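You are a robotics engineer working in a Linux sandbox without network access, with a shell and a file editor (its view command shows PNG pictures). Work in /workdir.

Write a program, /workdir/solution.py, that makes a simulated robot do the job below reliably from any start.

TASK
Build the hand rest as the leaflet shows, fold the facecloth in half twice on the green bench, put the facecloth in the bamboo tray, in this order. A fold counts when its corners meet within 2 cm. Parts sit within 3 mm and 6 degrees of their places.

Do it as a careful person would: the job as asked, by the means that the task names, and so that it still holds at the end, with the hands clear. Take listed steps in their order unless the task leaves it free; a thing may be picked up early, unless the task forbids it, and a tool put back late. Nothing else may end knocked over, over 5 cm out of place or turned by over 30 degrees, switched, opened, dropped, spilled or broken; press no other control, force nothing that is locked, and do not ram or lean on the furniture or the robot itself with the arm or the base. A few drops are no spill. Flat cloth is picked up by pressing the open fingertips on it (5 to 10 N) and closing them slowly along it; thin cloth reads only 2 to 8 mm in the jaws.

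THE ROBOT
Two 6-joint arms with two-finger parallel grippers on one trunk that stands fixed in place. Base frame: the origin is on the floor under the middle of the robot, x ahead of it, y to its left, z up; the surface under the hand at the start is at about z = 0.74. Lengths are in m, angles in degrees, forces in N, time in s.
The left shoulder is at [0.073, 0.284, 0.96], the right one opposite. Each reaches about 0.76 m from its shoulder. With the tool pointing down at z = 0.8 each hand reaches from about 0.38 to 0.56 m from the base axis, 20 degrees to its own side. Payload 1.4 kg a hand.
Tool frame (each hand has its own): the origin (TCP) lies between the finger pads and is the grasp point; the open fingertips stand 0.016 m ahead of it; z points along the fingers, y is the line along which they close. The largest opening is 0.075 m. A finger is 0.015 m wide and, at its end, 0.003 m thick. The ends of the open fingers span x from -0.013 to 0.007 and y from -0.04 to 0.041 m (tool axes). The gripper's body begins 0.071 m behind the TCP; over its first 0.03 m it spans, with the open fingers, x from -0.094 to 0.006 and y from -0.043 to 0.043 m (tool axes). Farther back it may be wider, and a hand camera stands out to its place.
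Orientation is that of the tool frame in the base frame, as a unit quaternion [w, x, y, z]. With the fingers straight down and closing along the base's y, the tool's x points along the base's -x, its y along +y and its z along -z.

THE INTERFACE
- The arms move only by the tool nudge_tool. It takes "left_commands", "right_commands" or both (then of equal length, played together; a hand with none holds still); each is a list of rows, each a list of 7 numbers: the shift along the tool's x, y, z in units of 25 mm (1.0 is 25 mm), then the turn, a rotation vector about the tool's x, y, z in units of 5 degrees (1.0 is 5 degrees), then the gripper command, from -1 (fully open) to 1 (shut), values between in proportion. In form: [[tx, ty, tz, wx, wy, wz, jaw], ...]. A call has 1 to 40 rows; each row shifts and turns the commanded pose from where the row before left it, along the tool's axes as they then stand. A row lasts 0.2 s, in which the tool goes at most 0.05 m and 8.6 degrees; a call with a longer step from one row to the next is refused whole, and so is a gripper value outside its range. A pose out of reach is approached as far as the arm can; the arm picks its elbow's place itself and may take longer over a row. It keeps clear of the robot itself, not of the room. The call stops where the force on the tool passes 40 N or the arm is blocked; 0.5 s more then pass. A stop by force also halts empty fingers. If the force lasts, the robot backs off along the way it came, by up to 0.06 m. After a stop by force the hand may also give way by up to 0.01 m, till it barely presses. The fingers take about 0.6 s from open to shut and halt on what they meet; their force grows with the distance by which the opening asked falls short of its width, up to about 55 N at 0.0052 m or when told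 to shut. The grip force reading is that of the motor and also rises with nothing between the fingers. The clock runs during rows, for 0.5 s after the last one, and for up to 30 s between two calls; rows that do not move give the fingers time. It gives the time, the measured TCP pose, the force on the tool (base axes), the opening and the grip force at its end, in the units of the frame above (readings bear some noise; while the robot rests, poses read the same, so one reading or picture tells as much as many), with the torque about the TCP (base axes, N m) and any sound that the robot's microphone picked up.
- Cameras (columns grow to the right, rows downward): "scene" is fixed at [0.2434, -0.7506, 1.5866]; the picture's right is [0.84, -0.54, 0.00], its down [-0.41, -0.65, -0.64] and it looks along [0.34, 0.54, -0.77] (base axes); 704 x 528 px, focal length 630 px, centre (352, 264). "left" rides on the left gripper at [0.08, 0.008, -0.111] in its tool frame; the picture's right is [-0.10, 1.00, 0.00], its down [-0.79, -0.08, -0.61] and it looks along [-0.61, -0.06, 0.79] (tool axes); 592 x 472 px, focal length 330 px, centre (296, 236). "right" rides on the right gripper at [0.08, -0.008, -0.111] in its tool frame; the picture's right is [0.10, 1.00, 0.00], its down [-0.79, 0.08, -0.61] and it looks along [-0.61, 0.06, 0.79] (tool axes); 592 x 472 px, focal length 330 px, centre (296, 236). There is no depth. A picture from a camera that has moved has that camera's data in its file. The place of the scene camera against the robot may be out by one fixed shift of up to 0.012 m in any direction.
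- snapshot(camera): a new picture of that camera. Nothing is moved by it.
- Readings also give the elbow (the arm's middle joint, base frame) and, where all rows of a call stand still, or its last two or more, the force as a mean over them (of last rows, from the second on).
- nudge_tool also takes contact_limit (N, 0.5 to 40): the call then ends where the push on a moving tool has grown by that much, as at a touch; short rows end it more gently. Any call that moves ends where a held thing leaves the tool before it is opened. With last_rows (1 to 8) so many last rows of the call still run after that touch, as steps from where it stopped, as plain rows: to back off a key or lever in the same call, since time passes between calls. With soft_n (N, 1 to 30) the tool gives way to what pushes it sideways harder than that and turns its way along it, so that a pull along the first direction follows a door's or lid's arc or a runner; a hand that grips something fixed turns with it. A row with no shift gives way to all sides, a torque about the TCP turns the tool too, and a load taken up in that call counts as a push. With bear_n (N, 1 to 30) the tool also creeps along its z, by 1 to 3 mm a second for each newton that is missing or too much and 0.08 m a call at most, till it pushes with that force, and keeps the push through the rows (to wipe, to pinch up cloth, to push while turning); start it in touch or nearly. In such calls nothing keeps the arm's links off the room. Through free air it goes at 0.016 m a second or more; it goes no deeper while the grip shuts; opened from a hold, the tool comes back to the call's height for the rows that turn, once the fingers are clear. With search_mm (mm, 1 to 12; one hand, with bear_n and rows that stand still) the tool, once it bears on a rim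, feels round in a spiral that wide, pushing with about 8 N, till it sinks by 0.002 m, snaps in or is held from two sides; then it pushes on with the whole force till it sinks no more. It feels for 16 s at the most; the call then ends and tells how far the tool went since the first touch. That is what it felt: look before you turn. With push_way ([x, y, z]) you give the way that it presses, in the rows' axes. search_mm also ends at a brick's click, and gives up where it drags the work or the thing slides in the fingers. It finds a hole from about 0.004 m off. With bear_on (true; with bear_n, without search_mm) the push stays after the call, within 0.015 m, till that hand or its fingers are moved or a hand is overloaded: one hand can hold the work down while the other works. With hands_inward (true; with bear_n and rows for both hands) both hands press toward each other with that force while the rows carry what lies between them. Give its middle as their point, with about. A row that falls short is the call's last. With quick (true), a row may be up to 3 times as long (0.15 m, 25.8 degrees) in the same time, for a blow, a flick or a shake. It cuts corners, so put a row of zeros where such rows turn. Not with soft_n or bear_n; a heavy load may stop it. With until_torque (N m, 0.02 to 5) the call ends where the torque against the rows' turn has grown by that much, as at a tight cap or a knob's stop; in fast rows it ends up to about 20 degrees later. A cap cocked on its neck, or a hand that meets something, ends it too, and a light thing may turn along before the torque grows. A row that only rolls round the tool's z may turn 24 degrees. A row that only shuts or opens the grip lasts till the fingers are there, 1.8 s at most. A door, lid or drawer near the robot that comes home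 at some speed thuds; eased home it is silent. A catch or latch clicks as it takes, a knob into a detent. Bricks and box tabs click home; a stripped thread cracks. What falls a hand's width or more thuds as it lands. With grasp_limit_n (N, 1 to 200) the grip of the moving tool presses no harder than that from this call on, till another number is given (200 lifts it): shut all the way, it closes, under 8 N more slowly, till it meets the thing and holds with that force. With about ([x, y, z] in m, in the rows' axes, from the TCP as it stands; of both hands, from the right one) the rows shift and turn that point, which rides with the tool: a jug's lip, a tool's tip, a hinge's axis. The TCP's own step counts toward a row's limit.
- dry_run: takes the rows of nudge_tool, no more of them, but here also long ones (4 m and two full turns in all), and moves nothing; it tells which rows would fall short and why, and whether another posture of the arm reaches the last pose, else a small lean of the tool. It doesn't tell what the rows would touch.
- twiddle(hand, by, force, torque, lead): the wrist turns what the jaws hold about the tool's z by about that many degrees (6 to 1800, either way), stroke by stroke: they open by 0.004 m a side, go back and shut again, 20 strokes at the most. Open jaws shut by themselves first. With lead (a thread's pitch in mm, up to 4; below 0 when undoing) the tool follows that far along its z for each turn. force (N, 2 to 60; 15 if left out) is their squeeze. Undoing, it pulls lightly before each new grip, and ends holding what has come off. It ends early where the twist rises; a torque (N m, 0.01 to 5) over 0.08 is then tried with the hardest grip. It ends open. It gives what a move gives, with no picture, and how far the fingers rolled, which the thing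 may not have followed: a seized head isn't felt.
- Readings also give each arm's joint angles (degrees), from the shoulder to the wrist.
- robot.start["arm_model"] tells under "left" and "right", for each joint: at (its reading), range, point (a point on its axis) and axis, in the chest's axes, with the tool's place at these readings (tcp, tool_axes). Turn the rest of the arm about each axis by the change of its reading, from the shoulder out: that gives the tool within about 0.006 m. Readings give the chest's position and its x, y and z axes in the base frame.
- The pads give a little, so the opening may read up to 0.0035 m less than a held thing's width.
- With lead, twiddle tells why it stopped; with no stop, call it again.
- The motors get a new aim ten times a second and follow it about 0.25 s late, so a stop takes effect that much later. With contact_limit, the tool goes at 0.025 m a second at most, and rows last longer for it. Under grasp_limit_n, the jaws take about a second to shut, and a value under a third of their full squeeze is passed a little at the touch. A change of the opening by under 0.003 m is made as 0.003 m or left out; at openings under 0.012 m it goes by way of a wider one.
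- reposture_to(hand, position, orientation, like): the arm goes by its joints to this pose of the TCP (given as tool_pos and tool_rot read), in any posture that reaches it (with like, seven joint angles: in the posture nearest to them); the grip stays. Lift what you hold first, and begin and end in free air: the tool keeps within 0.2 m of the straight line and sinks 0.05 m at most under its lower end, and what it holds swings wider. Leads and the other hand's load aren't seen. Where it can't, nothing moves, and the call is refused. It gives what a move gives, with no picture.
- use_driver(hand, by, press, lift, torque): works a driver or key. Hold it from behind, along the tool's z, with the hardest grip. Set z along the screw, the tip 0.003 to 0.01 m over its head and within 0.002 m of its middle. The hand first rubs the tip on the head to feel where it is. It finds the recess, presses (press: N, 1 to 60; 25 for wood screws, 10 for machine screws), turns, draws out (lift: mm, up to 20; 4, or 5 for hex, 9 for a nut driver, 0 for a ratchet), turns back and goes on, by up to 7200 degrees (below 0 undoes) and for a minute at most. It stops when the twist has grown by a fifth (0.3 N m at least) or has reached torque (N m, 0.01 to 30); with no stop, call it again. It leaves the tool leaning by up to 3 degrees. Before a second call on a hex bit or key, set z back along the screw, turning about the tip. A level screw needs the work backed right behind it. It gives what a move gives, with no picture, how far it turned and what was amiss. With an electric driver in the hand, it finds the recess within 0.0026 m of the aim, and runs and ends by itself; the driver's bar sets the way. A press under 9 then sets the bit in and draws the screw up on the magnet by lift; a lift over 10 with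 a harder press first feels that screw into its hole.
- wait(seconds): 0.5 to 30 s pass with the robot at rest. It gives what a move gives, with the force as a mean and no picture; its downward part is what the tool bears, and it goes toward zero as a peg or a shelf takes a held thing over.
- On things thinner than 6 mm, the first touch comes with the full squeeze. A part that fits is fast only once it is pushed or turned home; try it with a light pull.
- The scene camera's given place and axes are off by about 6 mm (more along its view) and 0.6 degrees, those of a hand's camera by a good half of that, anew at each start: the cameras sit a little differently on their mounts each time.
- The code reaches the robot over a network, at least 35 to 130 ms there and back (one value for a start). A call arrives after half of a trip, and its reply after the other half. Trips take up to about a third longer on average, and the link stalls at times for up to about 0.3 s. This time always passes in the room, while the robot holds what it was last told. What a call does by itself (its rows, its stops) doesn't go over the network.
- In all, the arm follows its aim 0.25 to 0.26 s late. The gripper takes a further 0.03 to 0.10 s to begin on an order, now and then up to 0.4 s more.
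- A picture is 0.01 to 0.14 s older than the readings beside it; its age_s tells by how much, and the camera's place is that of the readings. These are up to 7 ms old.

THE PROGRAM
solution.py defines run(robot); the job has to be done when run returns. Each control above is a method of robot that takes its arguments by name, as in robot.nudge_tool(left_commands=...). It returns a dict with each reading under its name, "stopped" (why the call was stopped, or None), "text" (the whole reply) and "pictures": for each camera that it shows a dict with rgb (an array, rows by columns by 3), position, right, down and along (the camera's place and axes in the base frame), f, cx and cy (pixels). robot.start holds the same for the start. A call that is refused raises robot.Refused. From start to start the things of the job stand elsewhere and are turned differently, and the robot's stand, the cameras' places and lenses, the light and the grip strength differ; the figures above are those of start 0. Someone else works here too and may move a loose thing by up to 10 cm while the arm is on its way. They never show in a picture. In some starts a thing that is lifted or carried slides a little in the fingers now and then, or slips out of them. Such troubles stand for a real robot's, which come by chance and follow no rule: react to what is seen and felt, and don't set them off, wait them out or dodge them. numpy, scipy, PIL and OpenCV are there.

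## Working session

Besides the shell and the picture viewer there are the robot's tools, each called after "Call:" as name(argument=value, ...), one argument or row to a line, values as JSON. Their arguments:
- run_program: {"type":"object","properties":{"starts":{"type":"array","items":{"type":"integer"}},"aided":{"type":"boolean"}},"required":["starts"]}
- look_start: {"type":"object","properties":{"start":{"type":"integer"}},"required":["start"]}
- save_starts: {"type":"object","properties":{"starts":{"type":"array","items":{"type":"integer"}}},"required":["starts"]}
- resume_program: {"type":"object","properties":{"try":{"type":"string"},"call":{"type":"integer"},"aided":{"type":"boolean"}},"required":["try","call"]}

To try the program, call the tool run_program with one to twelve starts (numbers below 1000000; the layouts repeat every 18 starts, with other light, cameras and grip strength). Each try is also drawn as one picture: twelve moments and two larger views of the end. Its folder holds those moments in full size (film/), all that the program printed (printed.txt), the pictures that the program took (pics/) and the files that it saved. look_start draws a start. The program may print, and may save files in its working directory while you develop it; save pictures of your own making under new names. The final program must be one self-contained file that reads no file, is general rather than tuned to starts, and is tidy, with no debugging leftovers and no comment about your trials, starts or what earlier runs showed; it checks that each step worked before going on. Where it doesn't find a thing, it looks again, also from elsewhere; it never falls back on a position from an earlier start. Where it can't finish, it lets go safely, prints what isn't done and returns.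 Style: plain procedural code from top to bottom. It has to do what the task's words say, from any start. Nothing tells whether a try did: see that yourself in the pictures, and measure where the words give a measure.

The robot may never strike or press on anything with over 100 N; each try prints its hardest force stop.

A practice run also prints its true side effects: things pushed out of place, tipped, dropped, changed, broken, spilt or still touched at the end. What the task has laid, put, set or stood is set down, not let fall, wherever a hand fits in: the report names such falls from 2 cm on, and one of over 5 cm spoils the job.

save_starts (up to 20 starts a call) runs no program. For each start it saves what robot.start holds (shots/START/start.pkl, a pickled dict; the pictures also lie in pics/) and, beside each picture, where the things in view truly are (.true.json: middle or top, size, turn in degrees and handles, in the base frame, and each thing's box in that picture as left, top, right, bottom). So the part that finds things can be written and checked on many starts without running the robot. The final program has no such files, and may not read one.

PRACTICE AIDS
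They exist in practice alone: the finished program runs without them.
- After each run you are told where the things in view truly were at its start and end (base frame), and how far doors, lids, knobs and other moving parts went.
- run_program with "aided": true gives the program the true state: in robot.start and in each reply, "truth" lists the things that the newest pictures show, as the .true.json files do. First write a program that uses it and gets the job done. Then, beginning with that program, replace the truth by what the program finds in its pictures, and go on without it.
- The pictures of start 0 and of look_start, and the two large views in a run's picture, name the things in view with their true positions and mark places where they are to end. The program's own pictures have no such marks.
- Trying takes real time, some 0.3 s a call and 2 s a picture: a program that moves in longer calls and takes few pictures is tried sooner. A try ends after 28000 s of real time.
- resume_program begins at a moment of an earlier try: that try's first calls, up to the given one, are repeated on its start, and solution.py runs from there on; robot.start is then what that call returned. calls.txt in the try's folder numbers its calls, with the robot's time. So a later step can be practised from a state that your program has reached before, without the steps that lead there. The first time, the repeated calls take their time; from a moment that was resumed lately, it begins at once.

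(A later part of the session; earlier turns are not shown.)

```bash
cd /workdir && cat src/j_stow.py src/h_cloth.py src/z_dev.py exp/e20.py
```

```text
# ---------------------------------------------------------------- the folded cloth into the tray

STOW_PATH = ((-0.125, 0.24), (-0.125, 0.2), (-0.1, 0.165), (-0.06, 0.13), (-0.015, 0.09), (0.035, 0.048), (0.07, 0.018))


def well():
    return tray() @ frame(np.eye(3), [*WELL_MIDDLE, WELL_FLOOR])


def plan_stow(hand, inner):
    """The diagonal of the well along which the hanging cloth is best laid, and the stops on the way.
    inner: 1 or -1, the side of the tool toward which the cloth lay."""
    plans = []
    for diagonal in range(45, 360, 90):
        onward = way(heading_of(well()[:3, 0]) + diagonal)
        for side in (inner, -inner):
            for tip in (0, 12, 24):
                heading = heading_of(-side * onward) - 90
                stops = [(well()[:3, 3] + s * onward + z * UP, heading, 0, -side * tip) for s, z in STOW_PATH]
                poses = [leaning(hand, *stop) for stop in stops[1::2] + stops[-1:]]
                flaps = np.array([p + s * way(heading) - 0.07 * UP for p, *_ in stops[:4] for s in (-0.09, -0.05, 0.05, 0.09)])
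                cost = 30 * (side != inner) + 0.2 * tip + 1500 * max(0, 0.015 - clearance(flaps, part_boxes()))
                cost += 15 * max(0, 5 - min(slack(hand, T) for T in poses)) + np.degrees(np.arccos(min(1, -poses[-1][2, 2]))) / 2
                cost += 3 * max(0, *[abs(wrap(heading - heading_of(stop[0] - S["arm"][hand]["base"]))) - 105 for stop in stops])
                cost += 1e4 * max(0, 0.012 - min(clearance(apply(T, gripper_points(0.06)), part_boxes()) for T in poses))
                plans.append((cost, onward, stops, (diagonal, side == inner, tip)))
    best = min(plans, key=lambda plan: plan[0])
    log('  stow', round(best[0]), best[3])  #dev
    return best[1:3]


def seize_packet(hand, cloth):
    """Pinch all four layers at the corner where the cloth's own corners meet; gives the way inward from it, or None."""
    corners = box_of(cloth)
    ahead, left = axes_of(corners)
    corner, inward = corners[1], unit(left - ahead)
    cost, T = plan_corner(hand, corner, inward, 0, 30, 0.016, width=0.06, tilt=17)
    seen = outermost(hover(hand, T), corner, inward) if cost < 150 else None
    log('  packet', hand, round(cost), 'closing', round(wrap(heading_of(T[:3, 1]) - heading_of(inward), 180)), None if seen is None else mm(seen - corner))  #dev
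    if seen is not None and pinch(hand, shifted(T, seen - corner), inward, 0.06, 8, 0.45):
        return inward
    return let_go([hand])


def stow(hand, cloth):
    """Lift the folded cloth by its four corners, take it over and lay it out in the well."""
    inward = seize_packet(hand, cloth)
    if inward is None:
        return
    cshow('pinched')  #dev
    onward, stops = plan_stow(hand, np.sign(here(hand)[:3, 1] @ inward))
    start, end, base = tips(here(hand)), stops[0][0], S["arm"][hand]["base"]
    top = start + 0.06 * inward
    top = top - max(0, np.linalg.norm((top - base)[:2]) - 0.48) * unit((top - base) * [1, 1, 0]) + 0.225 * UP
    over_rest = beyond(np.linspace(top, end, 20), seat_pose(BRIDGE), SIZE["bridge"]).min() < 0.07
    twists = wrap(facing(hand) - heading_of(top - base)), wrap(stops[0][1] - heading_of(end - base))
    path = [(start + (top - start) * s, facing(hand)) for s in (0.25, 0.5, 0.75, 1.0)]
    for s in np.linspace(0, 1, 7):
        p = top + s * (end - top)
        p[2] = BENCH_Z + 0.32 if over_rest else p[2]
        path.append((p, heading_of(p - base) + twists[0] + s * (twists[1] - twists[0]), 0, s * stops[0][3]))
    ok = carry({hand: path}, 0.1)
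    log('  lifted', ok, opening(hand), over_rest); cshow('hang')  #dev
    carry({hand: stops[:4]}, 0.07)
    cshow('touch')  #dev
    carry({hand: stops[4:]}, 0.07)
    log('  laid', opening(hand), mm(tips(here(hand)) - stops[-1][0])); cshow('laid')  #dev
    let_go([hand], onward, 0.005)


# ---------------------------------------------------------------- seeing the cloth and the free bench

CLOTH_Z = BENCH_Z + 0.004
MAP_LOW, MAP_HIGH, MAP_STEP = np.array([-0.05, -0.55]), np.array([0.95, 0.95]), 0.0025
UNSEEN, OTHER, GREEN, PINK = range(4)


def colours(view):
    """Each pixel's class: the bench's green, the cloth's pink or something else."""
    red, yellow, _ = np.moveaxis(tints(view["smooth"]), -1, 0)
    green = (red < -0.05) & (yellow - red > 0.21)
    pink = (red > 0.14) & (red - 1.6 * yellow > 0.14)
    classes = np.select([pink, green], [PINK, GREEN], OTHER).astype(np.uint8)
    paint_boxes(classes, view, part_boxes(), OTHER)
    return classes * view["free"]


def chart(view, z=CLOTH_Z):
    """The picture's classes laid out on the bench."""
    _, pixels, seen = top_view(view, z, MAP_LOW, MAP_HIGH, MAP_STEP)
    return sample(colours(view), pixels, nearest=True) * seen


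def cells(points):
    """The chart's column and row for places on the bench."""
    return ((np.asarray(points)[..., :2] - MAP_LOW) / MAP_STEP)[..., ::-1]


def places(columns_rows, z=CLOTH_Z):
    xy = MAP_LOW + MAP_STEP * np.asarray(columns_rows, float)[..., ::-1]
    return np.concatenate([xy, np.full_like(xy[..., :1], z)], -1)


def disc(radius):
    return cv2.getStructuringElement(cv2.MORPH_ELLIPSE, (2 * int(round(radius / MAP_STEP)) + 1,) * 2)


def cloth_in(classes):
    """The cloth in a chart: its cells, outline, area and middle, and the places where it runs out of sight."""
    pink = cv2.morphologyEx((classes == PINK).astype(np.uint8), cv2.MORPH_CLOSE, disc(0.0025))
    contours = cv2.findContours(pink, cv2.RETR_EXTERNAL, cv2.CHAIN_APPROX_NONE)[0]
    contour = max(contours, key=cv2.contourArea, default=None)
    if contour is None or cv2.contourArea(contour) * MAP_STEP ** 2 < 0.003:
        return None
    mask = cv2.drawContours(np.zeros_like(pink), [contour], 0, 1, -1)
    outline = places(contour[:, 0])
    hidden = sample(cv2.dilate((classes == UNSEEN).astype(np.uint8), disc(0.005)), contour[:, 0], nearest=True) > 0
    return dict(mask=mask, outline=outline, area=mask.sum() * MAP_STEP ** 2, hidden=outline[hidden],
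                middle=places(np.argwhere(mask).mean(0)[::-1]))


def lookout(hand, target, avoid=None):
    """A high pose from which the camera sees the bench round target as steeply and as freely as may be."""
    base, options = S["arm"][hand]["base"], []
    for swing in range(-90, 91, 30):
        for pitch in range(-30, 31, 10):
            for roll in range(-30, 31, 10):
                R = down_pose([0, 0, 0], heading_of(target - base) + swing, pitch, roll)
                ray = apply(R @ S["mount"][hand], unit([0, -0.27, 1])) - (R @ S["mount"][hand])[:3, 3]
                for distance in (0.55, 0.48):
                    T = shifted(R, target - distance * ray - (R @ S["mount"][hand])[:3, 3])
                    cost = np.degrees(np.arccos(-ray[2])) + 150 * (0.55 - distance) + 0.05 * abs(swing)
                    cost += 20 * max(0, 6 - slack(hand, T)) + 500 * max(0, 0.2 - T[0, 3])
                    if avoid is not None:
                        cost += max(0, 60 - np.degrees(np.linalg.norm(offset(avoid, T)[3:])))
                    options.append((cost, T))
    return min(options, key=lambda option: option[0])[1]


def meet_tray(hand):
    """Calibrate the second hand on the tray, as far as it gets a good view of it."""
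    for T in (vantage(hand, tray()[:3, 3], 0.40), lookout(hand, tray()[:3, 3]), vantage(hand, tray()[:3, 3], 0.46, 25)):
        travel(hand, T, width=MAX_OPENING, speed=0.25)
        view = look(hand)
        fit = see_tray(view, part_boxes(), need=0.8, tries=80)
        log('meet', hand, round(fit['share'], 2), fit['count'])  #dev
        note_bench(chart(view))
        if fit["good"]:
            return note_bamboo(view)


def nearest_hand(p):
    return min(HANDS, key=lambda hand: np.linalg.norm(p - S["arm"][hand]["base"]))


def survey(target=None):
    """Look from above, and elsewhere if need be, till the whole cloth is seen; gives the cloth."""
    spots = [np.array([x, y, CLOTH_Z]) for x, y in ((0.45, 0.2), (0.3, 0.55), (0.45, -0.15), (0.6, 0.45), (0.3, -0.5))]
    classes, T, cloth, hand = None, None, None, None
    for _ in range(7):
        if target is None:
            guess = cloth_in(chart(view_of(S["robot"].snapshot(camera="scene")["pictures"]["scene"]))) if len(spots) == 5 else None
            spots = [guess["middle"]] * bool(guess) + spots if guess else spots
            target, classes = spots.pop(0), None
        if classes is None and (hand is None or hand != nearest_hand(target)):
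            hand = nearest_hand(target)
            park(other(hand))
        T = lookout(hand, target, T)
        travel(hand, T, width=MAX_OPENING, speed=0.25)
        view = look(hand)
        see_tray(view, part_boxes(), need=0.8)
        new = chart(view)
        note_bench(new)
        cloth = cloth_in(new)
        classes = new if classes is None or (cloth and not len(cloth["hidden"])) else np.where(classes == UNSEEN, new, classes)
        cloth = cloth_in(classes)
        log('  survey', hand, cloth and (round(float(cloth['area']), 4), len(cloth['hidden']), cloth['middle'][:2]))  #dev
        if cloth and len(cloth["hidden"]) < 4:
            break
        target = cloth and (cloth["middle"] + cloth["hidden"].mean(0)) / 2
    if not cloth:
        raise Unfinished("the facecloth was not found")
    S["cloth"] = cloth
    return cloth


def note_bench(classes):
    """Add a chart to what is known of the bench, and find what stands on it besides the tray."""
    S["bench"] = np.maximum(S["bench"], np.minimum(classes, GREEN))
    free = cv2.morphologyEx((S["bench"] == GREEN).astype(np.uint8), cv2.MORPH_CLOSE, disc(0.008))
    S["free"] = cv2.morphologyEx(free, cv2.MORPH_OPEN, disc(0.012))
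    rest = np.zeros_like(free)
    if S["free"].any():
        cv2.fillConvexPoly(rest, cv2.convexHull(cv2.findNonZero(S["free"])), 1)
    S["free"] = cv2.morphologyEx(S["free"] | rest & (S["bench"] == UNSEEN), cv2.MORPH_CLOSE, disc(0.008))
    corners = apply(tray(), ring(np.add(TRAY_SIZE[:2], 0.09), 0.02, 0)[0])
    cv2.fillConvexPoly(rest, np.round(cells(corners)).astype(np.int32), 0)
    rest[:int(cells([0.3, 0])[1])] = 0
    rest = cv2.morphologyEx(rest * (S["bench"] == OTHER) * (1 - free), cv2.MORPH_OPEN, disc(0.015))
    S["distance"] = cv2.distanceTransform(1 - rest, cv2.DIST_L2, 3) * MAP_STEP


def corners_of(cloth, arm=0.03):
    """The outline's corners in turn: place, inward direction, angle and index on the outline."""
    outline = walk(np.vstack([cloth["outline"], cloth["outline"][:1]]), 0.002)[0]
    outline = ndimage.gaussian_filter1d(outline, 1.0, axis=0, mode="wrap")
    if np.cross(outline, np.roll(outline, -1, 0))[:, 2].sum() < 0:
        outline = outline[::-1]
    n = int(arm / 0.002)
    ahead, back = np.roll(outline, -n, 0) - outline, np.roll(outline, n, 0) - outline
    angles = np.degrees(np.arctan2(np.cross(ahead, back)[:, 2], (ahead * back).sum(1))) % 360
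    peaks = np.flatnonzero((angles == ndimage.minimum_filter1d(angles, 2 * n, mode="wrap")) & (angles < 150))
    return outline, [dict(p=outline[k], inward=unit(unit(ahead[k]) + unit(back[k])), angle=angles[k], index=k) for k in peaks]


def sharp_corner(view, p):
    """The square corner of the cloth near p in this picture, where its two straight edges meet; None if there is none."""
    cloth = cloth_in(chart(view))
    if not cloth:
        return None
    outline, corners = corners_of(cloth)
    seen = np.linalg.norm(outline[:, None] - np.vstack([cloth["hidden"], [9, 9, 9]]), axis=2).min(1) > 0.004
    for corner in sorted(corners, key=lambda c: np.linalg.norm(c["p"] - p)):
        lines = []
        for sign in (1, -1):
            k = (corner["index"] + sign * np.arange(5, 35)) % len(outline)
            arc = outline[k[np.cumprod(seen[k]) > 0]]
            if len(arc) >= 8:
                along = np.linalg.svd(arc - arc.mean(0))[2][0]
                lines.append((arc.mean(0), along * np.sign(along @ (arc[-1] - arc[0]))))
        if len(lines) == 2 and abs(lines[0][1] @ lines[1][1]) < 0.6 and np.linalg.norm(corner["p"] - p) < 0.05:
            (a, u), (b, v) = lines
            s = np.linalg.solve(np.column_stack([u, -v])[:2], (b - a)[:2])[0]
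            return dict(corner, p=a + s * u, inward=unit(u + v))
    return None


# ---------------------------------------------------------------- dev only
import pickle, time, os
np.set_printoptions(precision=4, suppress=True, linewidth=200)
NAME = {'leg': 'brass leg', 'bridge': 'walnut bridge', 'cushion': 'wrist cushion'}

def truth(name, key='centre'):
    return [t for t in S.get('truth') or [] if t['name'] == NAME.get(name, name) and key in t]

def tframe(t): return frame(turn(UP, t['yaw']), t['centre'])

def log(*a):
    with open('log.txt', 'a') as f: print(f"[{S['now']['t']:6.1f}]", *a, file=f)

def slim(r): return {k: v for k, v in r.items() if k not in ('pictures', 'truth', 'arm_model')}

class Spy:
    def __init__(self, robot):
        self.r = robot; self.Refused = robot.Refused; self.start = robot.start; self.n = 0
        if 'arm_model' not in self.start:
            self.start = dict(self.start, arm_model=pickle.load(open('/workdir/shots/0/start.pkl', 'rb'))['arm_model'])
    def snapshot(self, camera):
        r = self.r.snapshot(camera=camera); self.n += 1
        if 'truth' in r: S['truth'] = r['truth']
        import inspect as _inspect
        tag = S.pop('tag', None) or [f.function for f in _inspect.stack(0)[1:] if f.function not in ('look', 'snap', '<listcomp>', '<dictcomp>')][0]
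        keep = {k: S[k] for k in S if k not in ('robot', 'now', 'truth', 'arm', 'views')}
        p = dict(r['pictures'][camera]); p['rgb'] = np.asarray(p['rgb'], np.uint8)
        pickle.dump(dict(pic=p, cam=camera, tag=tag, truth=r.get('truth'), now=slim(S['now']), S=keep), open(f'snap_{self.n:03d}_{camera}_{tag}.pkl', 'wb'))
        return r
    def __getattr__(self, name):
        def call(**kw):
            r = getattr(self.r, name)(**kw)
            with open('calls.pkl', 'ab') as f: pickle.dump(dict(name=name, kw=kw, reply=slim(r), aim=dict(S['aim'])), f)
            return r
        return call

def snap(cam, tag=''):
    S['tag'] = tag
    return S['robot'].snapshot(camera=cam)['pictures'][cam]

def dev_begin(robot):
    spy = Spy(robot); begin(spy); S['truth'] = robot.start.get('truth')

def show(tag, hand):
    r = S['now']
    D = inverse(S['aim'][hand]) @ pose(hand)
    log(f"{tag:10s} {hand[0]} p={here(hand)[:3,3] if 'x' in S else pose(hand)[:3,3]} err={((pose(hand)[:3,3]-S['aim'][hand][:3,3])*1000).round(1)} rot={np.degrees(rotvec(D[:3,:3])).round(1)} F={r[hand+'_contact_force']} open={r[hand+'_opening']} ff={r[hand+'_finger_force']} stop={r['stopped']}")

def mm(x): return (np.array(x) * [1000, 1000, 1000, 57.3, 57.3, 57.3][:len(x)]).round(1)

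def in_tray(kind):
    t = truth('bamboo tray')
    if not t: return []
    T = tframe(t[0])
    return [(mm(apply(inverse(T), p['centre'])).tolist(), round(wrap(p['yaw'] - t[0]['yaw'], 180)), p.get('tilt')) for p in truth(kind)]

def off_truth(kind, T):
    t = truth('bamboo tray')
    if not t or not truth(kind): return ''
    mine = apply(inverse(tray()), T[:3, 3])
    return 'err ' + str(mm(min((mine - apply(inverse(tframe(t[0])), p['centre']) for p in truth(kind)), key=np.linalg.norm)))

def cloth():
    t = truth('facecloth')
    return t[0] if t else None

def cshow(tag, cam='scene'):
    if not S.get('truth'): return
    snap(cam, tag); c = cloth()
    if c:
        C = np.array(c['own_corners'])
        log('TRUTH', tag, 'open', c.get('lies_open'), 'top', c.get('top_z'), (C * 1000).round().astype(int).tolist(), 'sides', (np.linalg.norm(C - np.roll(C, -1, 0), axis=1) * 1000).round().astype(int).tolist(), {k: v for k, v in c.items() if k not in ('name', 'box', 'corners', 'centre', 'top_z', 'own_corners', 'lies_open')} or '')
    return c

def prepare(robot):
    dev_begin(robot); start_filter(S['robot'].start)
    S.update(loose=[], built={}, bamboo={}, bench=0, cloth=None)
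    view = find_tray(S['robot'].start); note_parts(view); first = view['hand']
    note_bench(chart(view))
    park(first)
    meet_tray(other(first))
    return first

def log_cut(reply):
    import re
    why = re.findall(r'\(row \d+: ([^)]*)\)', reply['text'])[:1] or str(reply['stopped'])[:90]
    if 'force on the tool changed' not in str(why) and S.get('cut') != str(why)[:25] + str(int(reply['t'] / 8)):
        S['cut'] = str(why)[:25] + str(int(reply['t'] / 8)); log('  cut short:', why)

def revive(robot, folder, t=None):
    import glob
    dev_begin(robot)
    rs = [pickle.load(open(f, 'rb')) for f in sorted(glob.glob('/workdir/runs/' + folder + '/snap_*'))]
    r = [r for r in rs if r['now']['t'] <= S['now']['t'] + 0.3][-1]
    S.update(r['S']); S['truth'] = r['truth']

def vlog(*a):
    if S.get('verbose'): log(*a)

def next_params():
    L = open('/workdir/exp/queue.txt').read().splitlines()
    open('/workdir/exp/queue.txt', 'w').write('\n'.join(L[1:]))
    P = eval('dict(' + L[0] + ')'); revive(P.pop('robot', None) or S['pending'], P['src']); log('PARAMS', L[0])
    return P

def box_log(c):
    log('BOX', mm(np.linalg.norm(box_of(c) - np.roll(box_of(c), 1, 0), axis=1)[:2]), round(c['area'], 4))

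def job(robot):
    dev_begin(robot); start_filter(S['robot'].start)
    S.update(loose=[], built={}, bamboo={}, bench=0, cloth=None)
    view = find_tray(S['robot'].start); note_parts(view); first = view['hand']
    note_bench(chart(view))
    build_hand_rest(first)
    park(first); meet_tray(other(first))
    c = survey()
    for k in range(9):
        S['squares'] = squares()
        cshow('state')
        where = spread_out(c)
        if where is None: break
        c = survey(where)
    else:
        return
    first_fold(c)
    cshow('folded')
    c = survey(apply(strip_place(), [0.15, 0.075, 0])); box_log(c)
    if c['area'] > 0.056: return
    second_fold(c)
    cshow('folded')
    c = survey(c['middle']); box_log(c)
    if c['area'] > 0.033: return
    park('left')
    overview('right')
    stow('right', c)
    cshow('stowed')
    c = survey(well()[:3, 3]); box_log(c)
    park('right'); park('left')

def run(robot):
    try:
        job(robot)
    except Exception as e:
        import traceback
        log('FAILED', traceback.format_exc()[-700:])
```

```bash
cd /workdir && cat src/g_build.py src/c_things.py
```

```text
# ---------------------------------------------------------------- the hand rest

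GRIP_HEIGHT = dict(leg=0.010, bridge=0.0025, cushion=0.0045)
BRIDGE = 2


def locate_tray(hand, guesses, load=None):
    """Look where the tray is thought to be, and round about, till all of it is seen; calibrate the hand on it."""
    spots = list(guesses) + [np.array([x, y * np.sign(S["arm"][hand]["base"][1]), BENCH_Z])
                             for x, y in ((0.42, 0.3), (0.42, 0.05), (0.35, 0.5), (0.55, 0.2))]
    for _ in range(8):
        if not spots:
            break
        travel(hand, vantage(hand, spots.pop(0), 0.40), load, MAX_OPENING if load is None else None)
        view = look(hand)
        fit = search_tray(view)
        log('locate', hand, fit['share'], fit['count'], fit['T'][:3, 3])  #dev
        if fit["share"] > 0.78 and fit["count"] > (250 if S["built"] else 330):
            moved = offset(tray(), fit["T"])
            if not S["bamboo"] or hand in S["bamboo"] or np.linalg.norm(moved[:2]) > 0.06 or abs(moved[5]) > 0.2:
                loosen(TRAY, np.eye(3), 0.0)
                S["x"][TRAY] = [*fit["T"][:2, 3], np.radians(heading_of(fit["T"][:3, 0]))]
            if see_tray(view, part_boxes(), fit["T"])["good"]:
                if hand not in S["bamboo"]:
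                    note_bamboo(view)
                if hand in S["bamboo"]:
                    return view
        if fit["share"] > 0.7 and len(guesses) < 4:
            guesses = [*guesses, fit["T"][:3, 3]]
            spots.insert(0, fit["T"][:3, 3] + 0.03 * way(120 * len(guesses)))
    raise Unfinished("the tray was not found")


def find_tray(start):
    """First finding of the tray, beginning with what the pictures at the start suggest."""
    views = [hand_view(hand, start["pictures"][hand]) for hand in HANDS] + [view_of(start["pictures"]["scene"])]
    fit = max((search_tray(view) for view in views), key=lambda fit: fit["merit"] + fit["count"] / 3000)
    hand = min(HANDS, key=lambda h: np.linalg.norm(fit["T"][:3, 3] - S["arm"][h]["base"]))
    park(other(hand))
    return locate_tray(hand, [fit["T"][:3, 3]])


def tray_view(hand, more=()):
    """A picture from where the hand is, set right by the tray; None if the tray is not where it was."""
    view = look(hand)
    fit = see_tray(view, part_boxes() + list(more))
    log('  tray', round(fit['share'], 2), fit['count'])  #dev
    return view if fit["good"] or fit["count"] < 60 else None


def overview(hand, swing=0.0, aside=(0, 0, 0), distance=0.36, more=()):
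    if hand in S["bamboo"]:
        travel(hand, vantage(hand, tray()[:3, 3] + aside, distance, swing), width=MAX_OPENING)
        view = tray_view(hand, more)
        if view:
            return view
    return locate_tray(hand, [tray()[:3, 3]])


def note_parts(view):
    """Bring the list of loose parts up to date with a picture."""
    built = [(tray() @ part["T"], SIZE[part["kind"]]) for part in S["built"].values()]
    for kind in SIZE:
        found = [dict(kind=kind, T=inverse(tray()) @ T) for T in find_parts(view, kind, built)]
        missed = [part for part in S["loose"] if part["kind"] == kind and
                  all(np.linalg.norm(part["T"][:3, 3] - new["T"][:3, 3]) > 0.035 for new in found)]
        left = sum(seat[0] == kind for index, seat in enumerate(SEATS) if index not in S["built"])
        S["loose"] = [part for part in S["loose"] if part["kind"] != kind] + (found + missed)[:left]
    log('  loose', [(p['kind'][0], mm(p['T'][:3, 3]).tolist(), round(float(p['T'][2, 2]), 1)) for p in S['loose']])  #dev


def loose_parts(hand, kind):
    """The known loose parts of this kind; while parts are missing, look for them from several sides."""
    looks = [(30, (0, 0, 0)), (-30, (0, 0, 0)), (35, 0.13 * way(-90)), (-35, 0.13 * way(90)), (0, 0.14 * way(180)), (0, 0.12 * way(0))]
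    for count, (swing, aside) in enumerate(looks + [(None, None)]):
        parts = [part for part in S["loose"] if part["kind"] == kind]
        if parts and (count >= 2 or len(S["loose"]) + len(S["built"]) == len(SEATS)):
            return parts
        if swing is None:
            raise Unfinished("no loose %s was found" % kind)
        note_parts(overview(hand, swing, aside))


def seat_pose(index):
    """Where a part is to sit; a cushion's place goes by the bridge as it was last seen."""
    kind, middle, _ = SEATS[index]
    if kind == "cushion" and BRIDGE in S["built"]:
        return tray() @ S["built"][BRIDGE]["T"] @ frame(np.eye(3), np.subtract(middle, SEATS[BRIDGE][1]))
    return tray() @ frame(np.eye(3), middle)


def likes(kind, T):
    """The poses that look the same as T and leave the part's y axis level."""
    if kind != "leg":
        return [T @ frame(turn(UP, yaw), 0) for yaw in (0, 180)]
    axis = T[:3, 2] * np.sign(T[2, 2] or 1)
    if axis[2] > 0.9:
        return [frame(np.column_stack([np.cross(y, axis), y, axis]), T[:3, 3])
                for y in (unit(np.cross(axis, way(yaw))) for yaw in range(0, 360, 15))]
    return [frame(np.column_stack([np.cross(y, z), y, z]), T[:3, 3])
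            for z in (axis, -axis) for y in (unit(np.cross(UP, axis)), unit(np.cross(axis, UP)))]


def grip_on(kind, pitch):
    """The tool's pose in the frame of a part that it holds."""
    T = down_pose([0, 0, GRIP_HEIGHT[kind] + 0.012 * (abs(pitch) > 45)], 0, pitch)
    return shifted(T, 0.002 * T[:3, 0] - (0.008 - 0.002 * (kind == "leg")) * T[:3, 2])


def jaws_for(kind):
    return min(SIZE[kind][1] + 0.022, MAX_OPENING)


def awkwardness(hand, T, width, boxes):
    """Cost of working at a pose: little reach or room left, a leaning tool, little of the tray in view."""
    lean = np.degrees(np.arccos(np.clip(-T[2, 2], -1, 1)))
    if lean > 66:
        return 1e4
    reach = min(slack(hand, T), slack(hand, shifted(T, 0.05 * UP)) + 2)
    if reach < -10:
        return 1e3 - reach
    room = clearance(apply(T, gripper_points(width)), boxes)
    c = apply(inverse(T @ S["mount"][hand]) @ tray(), TRAY_EDGES["p"][::6])
    u, v = (c[:, :2] / np.maximum(c[:, 2:], 0.01)).T
    seen = ((np.abs(u) < 0.88) & (v > -0.7) & (v < 0.4 * np.abs(u) - 0.1)).mean()
    return 15 * max(0, 9 - reach) + 3e4 * max(0, 0.002 - room) + lean / 2 + 0.05 * abs(joints(hand, T)[0][5]) + 40 * max(0, 0.4 - seen)


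def plan_grip(hand, part, index):
    """The grip that best suits both taking the part and seating it: cost, the tool in the part's frame, the part."""
    kind, boxes, plans = part["kind"], obstacles(part), []
    T = tray() @ part["T"]
    for pitch in range(-25, 36, 5) if abs(T[2, 2]) > 0.9 else [-65, -60, -55, -50, 50, 55, 60, 65]:
        grip = grip_on(kind, pitch)
        put = min(awkwardness(hand, G @ grip, SIZE[kind][1] + 0.012, boxes) for G in likes(kind, seat_pose(index)))
        plans += [(put + awkwardness(hand, P @ grip, jaws_for(kind), boxes), inverse(T) @ P @ grip, part) for P in likes(kind, T)]
    return min(plans, key=lambda plan: plan[0])


def follow_part(hand, part):
    """Look at a loose part from near by; False if it is no longer there."""
    view = tray_view(hand)
    if not view:
        return False
    doubt = spread(0.003, 0.003, 0.002, 2, 2, 3) if part.get("perched") else spread(0.004, 0.004, 0.0005, 0.3, 0.3, 3)
    fit = fit_part(view, part["kind"], tray() @ part["T"], doubt, part_boxes(part))
    log('  part', round(fit['share'], 2), fit['count'], round(fit['colour'], 2), mm(offset(tray() @ part['T'], fit['T'])), off_truth(part['kind'], fit['T']))  #dev
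    if fit["good"]:
        part["T"] = inverse(tray()) @ fit["T"]
    return fit["good"]


def forget(part):
    S["loose"] = [known for known in S["loose"] if known is not part]


def holding(hand, kind):
    return SIZE[kind][1] - 0.009 < opening(hand) < SIZE[kind][1] + 0.004


def take_part(hand, part, grip):
    """Pick a part up; gives its pose in the tool's frame, or None if it was gone or is not held."""
    kind = part["kind"]
    goal = lambda height=0.0: shifted(tray() @ part["T"] @ grip, height * UP)
    travel(hand, goal(0.05), width=jaws_for(kind))
    there = follow_part(hand, part)
    if there:
        correct(hand, goal(0.03))
        there = not correct(hand, goal())["stopped"]
        settle(hand, goal(), 0.002)
        there = there and follow_part(hand, part)
    forget(part)
    if there:
        settle(hand, goal(), 0.003)
        held = inverse(here(hand)) @ tray() @ part["T"]
        squared = Rotation.from_rotvec(np.cross(held[:3, :3] @ grip[:3, 1], [0, 1, 0])).as_matrix()
        set_jaws(hand, 0.0, 4)
        show('closed', hand)  #dev
        if holding(hand, kind):
            return frame(squared @ held[:3, :3], held[:3, 3] * [1, 0, 1])
        set_jaws(hand, jaws_for(kind), 3)
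    go(hand, shifted(here(hand), 0.06 * UP), speed=0.1)
    return None


def in_hand(view, kind, held):
    """How the part lies in the fingers, and whether it has slid from where it was held."""
    tool, T = view["tool"], view["tool"] @ held
    edges = edges_of(kind, min(1.0, (opening(view["hand"]) + 0.0013) / SIZE[kind][1]))
    near = fit_edges(view, edges, T, in_axes(held[:3, :3], spread(0.001, 0.001, 0.001, 0.5, 0.7, 0.5)), scales=SCALES[2:])
    far = best_fit(view, edges, T, in_axes(held[:3, :3], spread(0.007, 0.001, 0.007, 0.5, 8, 0.5)), (), 8, 0.95, (-0.5, 0.5, -1, 1))
    worth = [fit["share"] + colour_match(view, kind, fit["T"], []) for fit in (near, far)]
    slid = near["share"] < 0.65 and far["share"] > 0.7 and worth[1] > worth[0] + 0.25
    log('  hand', [(round(f['share'], 2), f['count'], round(w, 2), mm(np.kron(np.eye(2), held[:3, :3]) @ offset(T, f['T']))[[0, 2, 4]].tolist()) for f, w in zip((near, far), worth)], 'SLID' * int(slid), off_truth(kind, (far if slid else near)['T']))  #dev
    return inverse(tool) @ (far if slid else near)["T"], slid


def see_bridge(view, blockers):
    """Bring the seated bridge's pose up to date, for it has some play on its legs."""
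    bridge, seat = S["built"][BRIDGE], seat_pose(BRIDGE)
    fit = best_fit(view, edges_of("bridge"), tray() @ bridge["T"], spread(0.001, 0.001, 0.0005, 0.2, 0.2, 0.4), blockers + part_boxes(bridge))
    log('  bridge', round(fit['share'], 2), fit['count'], mm(offset(seat, fit['T'])), off_truth('bridge', fit['T']))  #dev
    if fit["share"] > 0.6 and fit["count"] > 30 and np.linalg.norm(offset(seat, fit["T"])[:3]) < 0.005:
        bridge["T"] = inverse(tray()) @ fit["T"]


def seat_part(hand, index, held):
    """Carry the part to its place and sink it in."""
    kind, _, depth = SEATS[index]
    if held[2, 2] > 0:
        held = held @ frame(turn([1, 0, 0], 180), 0)
    spin = inverse(seat_pose(index)) @ min(likes(kind, seat_pose(index)), key=lambda G: awkwardness(
        hand, G @ inverse(held), SIZE[kind][1] + 0.012, obstacles()))
    taken = held
    goal = lambda gap: shifted(seat_pose(index) @ spin @ inverse(held), (depth + gap) * UP)
    travel(hand, goal(0.016), apply(held, SURFACE[kind][::3]), speed=0.13)
    for attempt in range(4):
        for gap in (0.011, 0.007, 0.004):
            if not holding(hand, kind):
                return
            view = tray_view(hand, [(here(hand) @ held, SIZE[kind])])
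            if not view:
                view = locate_tray(hand, [tray()[:3, 3]], apply(held, SURFACE[kind][::3]))
                travel(hand, goal(0.016), apply(held, SURFACE[kind][::3]), speed=0.13)
                continue
            held, slid = in_hand(view, kind, taken)
            taken = held if slid else taken
            if kind == "cushion":
                see_bridge(view, [(view["tool"] @ held, SIZE[kind])])
            correct(hand, goal(gap))
        for _ in range(4):
            if np.linalg.norm((here(hand) @ held)[:2, 3] - seat_pose(index)[:2, 3]) > 0.0007:
                correct(hand, goal(0.003))
        log('  over', mm(offset(seat_pose(index) @ spin, here(hand) @ held)))  #dev
        if np.linalg.norm((here(hand) @ held)[:2, 3] - seat_pose(index)[:2, 3]) > 0.004 and attempt < 3:
            continue
        if attempt % 2 == 0:
            move(hand, shifted(S["aim"][hand], -(depth + 0.022) * UP), speed=0.03)
        else:
            play({hand: [S["aim"][hand]] * 5}, bear_n=12, search_mm=4, push_way=list(map(float, -pose(hand)[2, :3])))
        high = (here(hand) @ held)[2, 3] - seat_pose(index)[2, 3]
        show('pressed', hand); log('  high', round(high * 1000, 1), mm(offset(seat_pose(index) @ spin, here(hand) @ held)))  #dev
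        ease_off(hand)
        show('eased', hand)  #dev
        if high < max(0.25 * depth, 0.002) or attempt == 3:
            return
        rise(hand, depth + 0.012 - high)


def misfit(view, index):
    """By how much the part's outline lies off its place in the picture (None if little of it is seen), and its pose."""
    kind, seat = SEATS[index][0], seat_pose(index)
    others = [(shifted(B, -0.0015 * UP), size) for B, size in part_boxes() if np.linalg.norm(B[:3, 3] - seat[:3, 3]) > 0.01]
    others += [(tray() @ frame(np.eye(3), TRAY_BOXES[0][0]), TRAY_BOXES[0][1])]
    fit = fit_part(view, kind, seat, spread(0.003, 0.003, 0.003, 2.5, 2.5, 2), others)
    X, u, across, _ = seen_edges(view, edges_of(kind), fit["T"], others)
    if len(X) < 30:
        return None, fit["T"]
    shift = ((u - project(view, apply(seat @ inverse(fit["T"]), X))) * across).sum(1)
    off = np.percentile(np.abs(shift) * np.linalg.norm(X - view["T"][:3, 3], axis=1) / view["f"], 90)
    log('  sits', index, round(fit['share'], 2), fit['count'], round(fit['colour'], 2), mm(offset(seat, fit['T'])), 'off', round(off * 1000, 1), in_tray(kind))  #dev
    return off if fit["share"] > 0.6 and (fit["colour"] > 0.2 or fit["share"] > 0.8) else np.inf, fit["T"]


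def inspect(hand, indices):
    """Look at these parts from the side of the rest; one that two pictures show out of place counts as loose again."""
    seat = seat_pose(BRIDGE)
    swing = wrap(heading_of(seat[:3, 1]) - heading_of(seat[:3, 3] - S["arm"][hand]["base"]), 180)
    swing = float(np.clip(swing, -45, 45))
    doubted = {index: [] for index in indices}
    for turned in (swing, 0.4 * swing - 25 * np.sign(swing or 1), 0.7 * swing):
        view = overview(hand, turned, 0.8 * (seat[:3, 3] - tray()[:3, 3]), 0.28)
        if max(S["built"]) > BRIDGE:
            see_bridge(view, [])
        for index in list(doubted):
            off, T = misfit(view, index)
            if off is not None:
                doubted[index].append((off, T))
                if off < 0.0017:
                    del doubted[index]
        if all(len(sightings) >= 2 for sightings in doubted.values()):
            break
    for index, sightings in doubted.items():
        if sightings:
            off, T = min(sightings, key=lambda sighting: sighting[0])
            part = S["built"].pop(index)
            if np.isfinite(off):
                S["loose"].append(dict(part, T=inverse(tray()) @ T, perched=True))
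    return view


def build_hand_rest(hand):
    for _ in range(14):
        missing = [index for index in range(len(SEATS)) if index not in S["built"]]
        if not missing:
            return
        index, kind = missing[0], SEATS[missing[0]][0]
        parts = loose_parts(hand, kind)
        parts = [part for part in parts if part.get("perched")] or parts
        cost, grip, part = min((plan_grip(hand, part, index) for part in parts), key=lambda plan: plan[0])
        log('=====', index, kind, hand, round(cost), mm(part['T'][:3, 3]), 'lean', np.degrees(np.arccos(min(1, -grip[2, 2]))).round())  #dev
        if cost > 1000:
            forget(part)
            continue
        held = take_part(hand, part, grip)
        if held is not None:
            seat_part(hand, index, held)
            S["built"][index] = dict(kind=kind, T=inverse(tray()) @ seat_pose(index))
            set_jaws(hand, SIZE[kind][1] + 0.014, 3)
            rise(hand, 0.05)
            loosen(TRAY, np.diag([0.001, 0.001, 0.007]) ** 2)
            inspect(hand, [k for k in S["built"] if SEATS[k][0] == kind])
        if index not in S["built"] and not any(part.get("perched") for part in S["loose"]):
            note_parts(overview(hand))
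    raise Unfinished("the hand rest is not complete")


# ---------------------------------------------------------------- the kit (each frame in the middle of its part)

BENCH_Z = 0.74
TRAY_SIZE = (0.235, 0.286, 0.022)
WELL_SIZE, WELL_MIDDLE, WELL_FLOOR = (0.219, 0.209), (0.0, -0.031), -0.004
HOLES, HOLE_WIDTH = ((-0.0697, 0.1105), (0.0697, 0.1105)), 0.0243
POCKETS, POCKET_SIZE = ((-0.0507, 0.0), (0.0507, 0.0)), (0.0813, 0.0396)
SIZE = dict(leg=(0.0228, 0.0228, 0.070), bridge=(0.198, 0.0495, 0.019), cushion=(0.080, 0.038, 0.024))

TRAY_EDGES = join(
    edge(ring(TRAY_SIZE[:2], 0.0115, 0.0099)), edge(ring((0.234, 0.2855), 0.0115, -0.011), facing=1),
    edge(ring(WELL_SIZE, 0.006, 0.0098, WELL_MIDDLE), bright=1),
    *[edge(ring((HOLE_WIDTH, HOLE_WIDTH), HOLE_WIDTH / 2, 0.0095, hole), bright=1) for hole in HOLES])
TOP_EDGES = dict(bridge=join(*[edge(ring(POCKET_SIZE, 0.0, 0.008, pocket, 0.003), bright=1) for pocket in POCKETS]),
                 cushion=edge(ring(SIZE["cushion"][:2], 0.003, -0.007, step=0.003), facing=1, bright=-1))


def body(size, layers):
    """Points on a convex part, from its layers: height, inset and corner radius."""
    angles = [way(a) for a in np.arange(0, 360, 10) + 5]
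    return np.array([np.sign(d) * [size[0] / 2 - inset - r, size[1] / 2 - inset - r, 0] + r * d + z * UP
                     for z, inset, r in layers for d in angles])


SURFACE = dict(
    leg=body(SIZE["leg"], [(s * z, inset, 0.0114 - inset) for s in (-1, 1) for z, inset in ((0.035, 0.0015), (0.0335, 0))]),
    bridge=body(SIZE["bridge"], [(-0.0095, 0, 0.005), (0.0088, 0, 0.005), (0.0095, 0.0007, 0.0043)]),
    cushion=body(SIZE["cushion"], [(-0.0115, 0.0002, 0.003), (-0.007, 0, 0.003), (0.006, 0.0006, 0.006),
                                   (0.009, 0.0015, 0.005), (0.011, 0.004, 0.003), (0.0117, 0.007, 0.0)]))


def edges_of(kind, squeeze=1.0):
    """The edges of a part as a function of the eye's place; squeeze: the share of its width left in a grip."""
    scale = np.array([1.0, squeeze, 1.0])

    def edges(eye):
        outline = silhouette(SURFACE[kind] * scale, eye, 0.002 if kind == "leg" else 0.003)
        if kind in TOP_EDGES and eye[2] > 0.02:
            return join(outline, dict(TOP_EDGES[kind], p=TOP_EDGES[kind]["p"] * scale))
        return outline
    return edges


# The places in the order of the leaflet: the part, its middle in the tray's frame and how deep it sinks in.
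SEATS = [("leg", (*HOLES[0], 0.031), 0.015), ("leg", (*HOLES[1], 0.031), 0.015), ("bridge", (0.0, HOLES[0][1], 0.065), 0.0105),
         ("cushion", (POCKETS[0][0], HOLES[0][1], 0.081), 0.0055), ("cushion", (POCKETS[1][0], HOLES[0][1], 0.081), 0.0055)]
TRAY_BOXES = [((0, 0.108, 0), (0.235, 0.070, 0.022)), ((0, -0.139, 0), (0.235, 0.008, 0.022)), ((0, 0, -0.0075), (0.235, 0.286, 0.007)),
              ((-0.1135, 0, 0), (0.008, 0.286, 0.022)), ((0.1135, 0, 0), (0.008, 0.286, 0.022))]
```

```bash
cd /workdir && cat exp/f2.py && python3 exp/f2.py 031 0,1,2,3,4,5,6,7,8,9,13,15 2>&1 | head -120; cat exp/lay.py; cat exp/k34.py
```

```text
# corner offsets at each TRUTH line from the first fold on: f2.py run starts
import re,sys,ast,numpy as np,itertools
for s in sys.argv[2].split(','):
    txt=open(f'/workdir/runs/{sys.argv[1]}_start{s}/log.txt').read()
    k=txt.find('] strip')
    if k<0: print(s,'no fold'); continue
    L=[(m.group(1),np.array(ast.literal_eval(m.group(2)),float)) for m in re.finditer(r'TRUTH (\w+) open \S+ top \S+ (\[\[.*?\]\])',txt[k:])]
    out=[]; o=None; f=lambda v:'(%d,%d,%d)'%tuple(v)
    for tag,C in L:
        D=np.linalg.norm(C[:,None,:2]-C[:,:2],axis=2)
        if tag=='state': o=None; out.append('|'); continue
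        if o is None and tag=='hang':
            near=np.argsort(C[:,0]); n=sorted(near[:2],key=lambda i:C[i,2]); fa=sorted(near[2:],key=lambda i:C[i,2]); o=[n[0],n[1],fa[0],fa[1]]; R=None
            out.append('hang z %d %d'%(C[o[0],2]-740,C[o[2],2]-740)); continue
        if o is None: continue
        C=C[o]
        if R is None:
            a=C[2]-C[0]; a[2]=0; w=np.linalg.norm(a); a/=w; R=np.array([a,np.cross([0,0,1],a),[0,0,1]]); out.append('w%d yaw%d z%d,%d'%(w,np.degrees(np.arctan2(a[1],a[0])),C[0,2]-743,C[2,2]-743)); continue
        C=C@R.T
        if D.max()>230:
            if tag!='over': out.append(tag[:4]+' N'+f(C[1]-C[0])+' F'+f(C[3]-C[2]))
        elif tag in ('laid','touch','hang') and out[-1][:4] not in ('pinc','hang','touc') or D.max()>60 and tag=='laid': out.append('laid N'+f(C[1]-C[0])+' F'+f(C[3]-C[2]))
        elif tag not in ('touch',): out.append(tag[:4]+' '+(f(C[3]-C[2])+f(C[1]-C[2])+f(C[0]-C[2]) if tag in('folded','over') or '-v' in sys.argv else '')+' [%d]'%D.max())
    print(s,'; '.join(out))
0 hang z 18 50; w293 yaw14 z0,0; fold N(4,18,6) F(-8,-7,11); pinc N(0,20,4) F(-7,-6,9); laid N(1,20,-1) F(-7,-5,9); over (-8,-6,12)(-40,28,23)(-40,8,23) [49]; fold (-7,-6,8)(-20,27,23)(-23,1,19) [36]; pinc  [32]; hang  [115]; laid N(32,34,-16) F(-80,-146,1); stow  [190]
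1 hang z 18 36; w292 yaw-7 z8,0; fold N(-17,12,13) F(-2,37,18); fold N(-17,12,13) F(-2,37,18)
2 no fold
3 hang z 33 38; w295 yaw11 z0,0; fold N(15,10,6) F(-3,-2,7); pinc N(0,8,4) F(-2,-2,5); laid N(0,9,4) F(-2,-2,5); over (-1,-1,6)(-34,16,23)(-36,7,19) [38]; fold (0,-2,5)(-21,8,19)(-25,-1,24) [25]; pinc  [15]; hang  [11]; laid  [9]; stow  [30]
4 hang z 19 32; w293 yaw18 z0,0; fold N(8,18,6) F(-2,12,12); fold N(8,18,6) F(-2,12,12)
5 hang z 30 24; w290 yaw11 z2,12; fold N(15,2,5) F(10,2,7); pinc N(0,2,3) F(9,4,6); laid N(1,3,3) F(8,5,5); over (6,3,6)(-23,28,20)(-24,24,17) [39]; fold (9,4,5)(4,21,16)(-9,12,18) [22]; stow  [22]
6 hang z 32 29; w294 yaw5 z12,2; fold N(5,10,5) F(0,1,13); fold N(0,9,7) F(0,2,10)
7 hang z 39 32; w292 yaw6 z0,9; fold N(16,0,14) F(7,2,6); pinc N(-2,3,16) F(5,4,5); laid N(0,3,15) F(5,4,5); over (5,5,6)(-19,21,36)(-19,18,20) [29]; fold (6,3,4)(13,20,16)(-4,12,17) [24]; pinc  [21]; hang  [19]; laid  [20]; stow  [15]
8 hang z 13 35; w292 yaw5 z0,11; fold N(4,18,6) F(6,5,0); pinc N(6,14,7) F(5,5,0); laid N(13,11,6) F(5,5,-1); over (6,5,0)(-11,39,30)(-10,22,9) [40]; fold (5,6,1)(10,41,6)(-6,22,3) [42]; pinc  [18]; hang  [154]; laid N(-21,113,0) F(4,19,-15); stow  [153]
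9 hang z 48 27; w292 yaw11 z0,1; fold N(10,12,18) F(2,6,15); pinc N(-2,3,16) F(2,7,13); laid N(0,4,15) F(1,8,12); over (2,5,10)(-31,17,33)(-30,14,18) [35]; fold (2,6,7)(-2,16,15)(-18,3,15) [21]; pinc  [21]; hang  [20]; laid  [21]; stow  [18]
13 hang z 17 49; w291 yaw17 z13,2; fold N(9,18,-1) F(1,12,17); pinc N(5,19,-5) F(2,12,17); laid N(-2,18,-6) F(2,12,17); over (2,10,16)(-27,26,23)(-30,7,28) [38]; fold (3,7,14)(-1,15,13)(-15,-1,15) [21]; pinc  [30]; hang  [15]; laid  [15]; stow  [46]
15 hang z 25 38; w297 yaw30 z0,8; fold N(17,4,17) F(4,6,4); fold N(17,4,17) F(4,6,4)
exec(open('/workdir/dev.py').read())
def layout(s):
    if os.path.exists(f'/workdir/exp/layout{s}.pkl'): return load(f'/workdir/exp/layout{s}.pkl')
    out={}
    for d in glob.glob('/workdir/runs/*_start*'):
        if int(d.split('start')[1])%18==s:
            for f in sorted(glob.glob(d+'/snap_*'))[:14]:
                for t in load(f).get('truth') or []:
                    if t['name']!='facecloth': out.setdefault(t['name']+(' top' if 'top' in t and 'centre' not in t else ''),t)
    for f in glob.glob(f'/workdir/shots/{s}/pics/*.true.json')+glob.glob(f'/workdir/shots/{s}/*.true.json'):
        j=json.load(open(f)); j=j if isinstance(j,list) else j.get('things',j)
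        for t in j:
            key=t['name']+(' top' if 'top' in t and 'centre' not in t else '')
            out[key]=t
    pickle.dump(out,open(f'/workdir/exp/layout{s}.pkl','wb'))
    return out
def rect(c,yaw,size): return apply(frame(turn(UP,yaw),c),[[a*size[0]/2,b*size[1]/2,0] for a,b in ((1,1),(-1,1),(-1,-1),(1,-1))])
def px(p): p=np.asarray(p); return np.round(np.stack([(0.75-p[...,1])*280,(1.0-p[...,0])*280],-1)).astype(np.int32)
def plan_picture(L):
    im=np.full((290,390,3),40,np.uint8)
    b=L['green bench top']; cv2.fillConvexPoly(im,px(rect(b['top'],b['yaw'],(0.847,0.695))),(60,150,90))
    t=L['bamboo tray']; cv2.fillConvexPoly(im,px(rect(t['centre'],t['yaw'],TRAY_SIZE)),(200,160,80))
    cv2.fillConvexPoly(im,px(rect(apply(tframe(t),[0,0.1105,0]),t['yaw'],SIZE['bridge'])),(90,50,30))
    if 'hand rest leaflet' in L:
        l=L['hand rest leaflet']; cv2.fillConvexPoly(im,px(rect(l['centre'],l['yaw'],l['size'])),(240,240,240))
    if 'facecloth' in L: cv2.fillConvexPoly(im,px(np.array(L['facecloth']['corners'])),(255,80,160))
    for y in (0.3,-0.3):
        cv2.circle(im,tuple(px([0.06,y]).tolist()),6,(0,0,0),-1)
        for r in (0.47,0.6): cv2.circle(im,tuple(px([0.06,y]).tolist()),int(r*280),(0,0,200),1)
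    return im
if __name__=='__main__':
    ims=[]
    for s in range(18):
        L=layout(s); ims.append(plan_picture(L))
    sheet(ims,'/workdir/pics/a.png',4,1.0,list(range(18)))
exec(open('/workdir/exp/lay.py').read().split("if __name__")[0])
import time
def log(*a): print(*a,end=' ')
seen=load('exp/states.pkl')
for s in sorted(seen):
    r=load(seen[s]); S.update(r['S']); note_bench(S['bench']); S['loose']=[]; S['built']={}
    S['built']={k:dict(kind=SEATS[k][0],T=inverse(tray())@seat_pose(k)) for k in range(5)}
    print(s,end=' '); t=time.time(); F=strip_place(); ahead,left=F[:3,0],F[:3,1]
    corners=apply(F,[[0,0,0],[SIDE,0,0],[SIDE,0.15,0],[0,0.15,0]])
    beside=leaning("left", corners[3] + INSET * (ahead - left), heading_of(-left), 30)
    for hand in ('right','left'):
        side,near,_=SIDES[hand]
        cost,T=plan_corner(hand, corners[near], unit(ahead-side*left), side * 45, 0, 0.006, beside=beside, width=0.046, tilt=12, toward=-side * left)
        g=apart({hand:T,other(hand):beside}); beside=T; print(hand[0],round(cost),'s%d g%d m%d'%(slack(hand,T),1000*g,1000*room_for(shifted(T,0.017*UP),0.056)),round(np.degrees(np.arcsin(-side * T[:3, 2] @ left))),end=' ')
    drag = next((d for d in np.arange(0, 0.12, 0.01) if strain("right", corners[1] - d * ahead) < 14), 0.12)
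    inward=unit(left-ahead)
    cost,T=plan_corner('right', corners[1]-drag*ahead, inward, 0, 30, 0.016, width=0.06, tilt=17)
    print('drag',round(drag,2),'packet',round(cost),round(wrap(heading_of(T[:3, 1]) - heading_of(inward), 180)),end=' ')
    t=time.time(); plan_stow('right',np.sign(T[:3,1]@inward)); print(round(time.time()-t,1))
```

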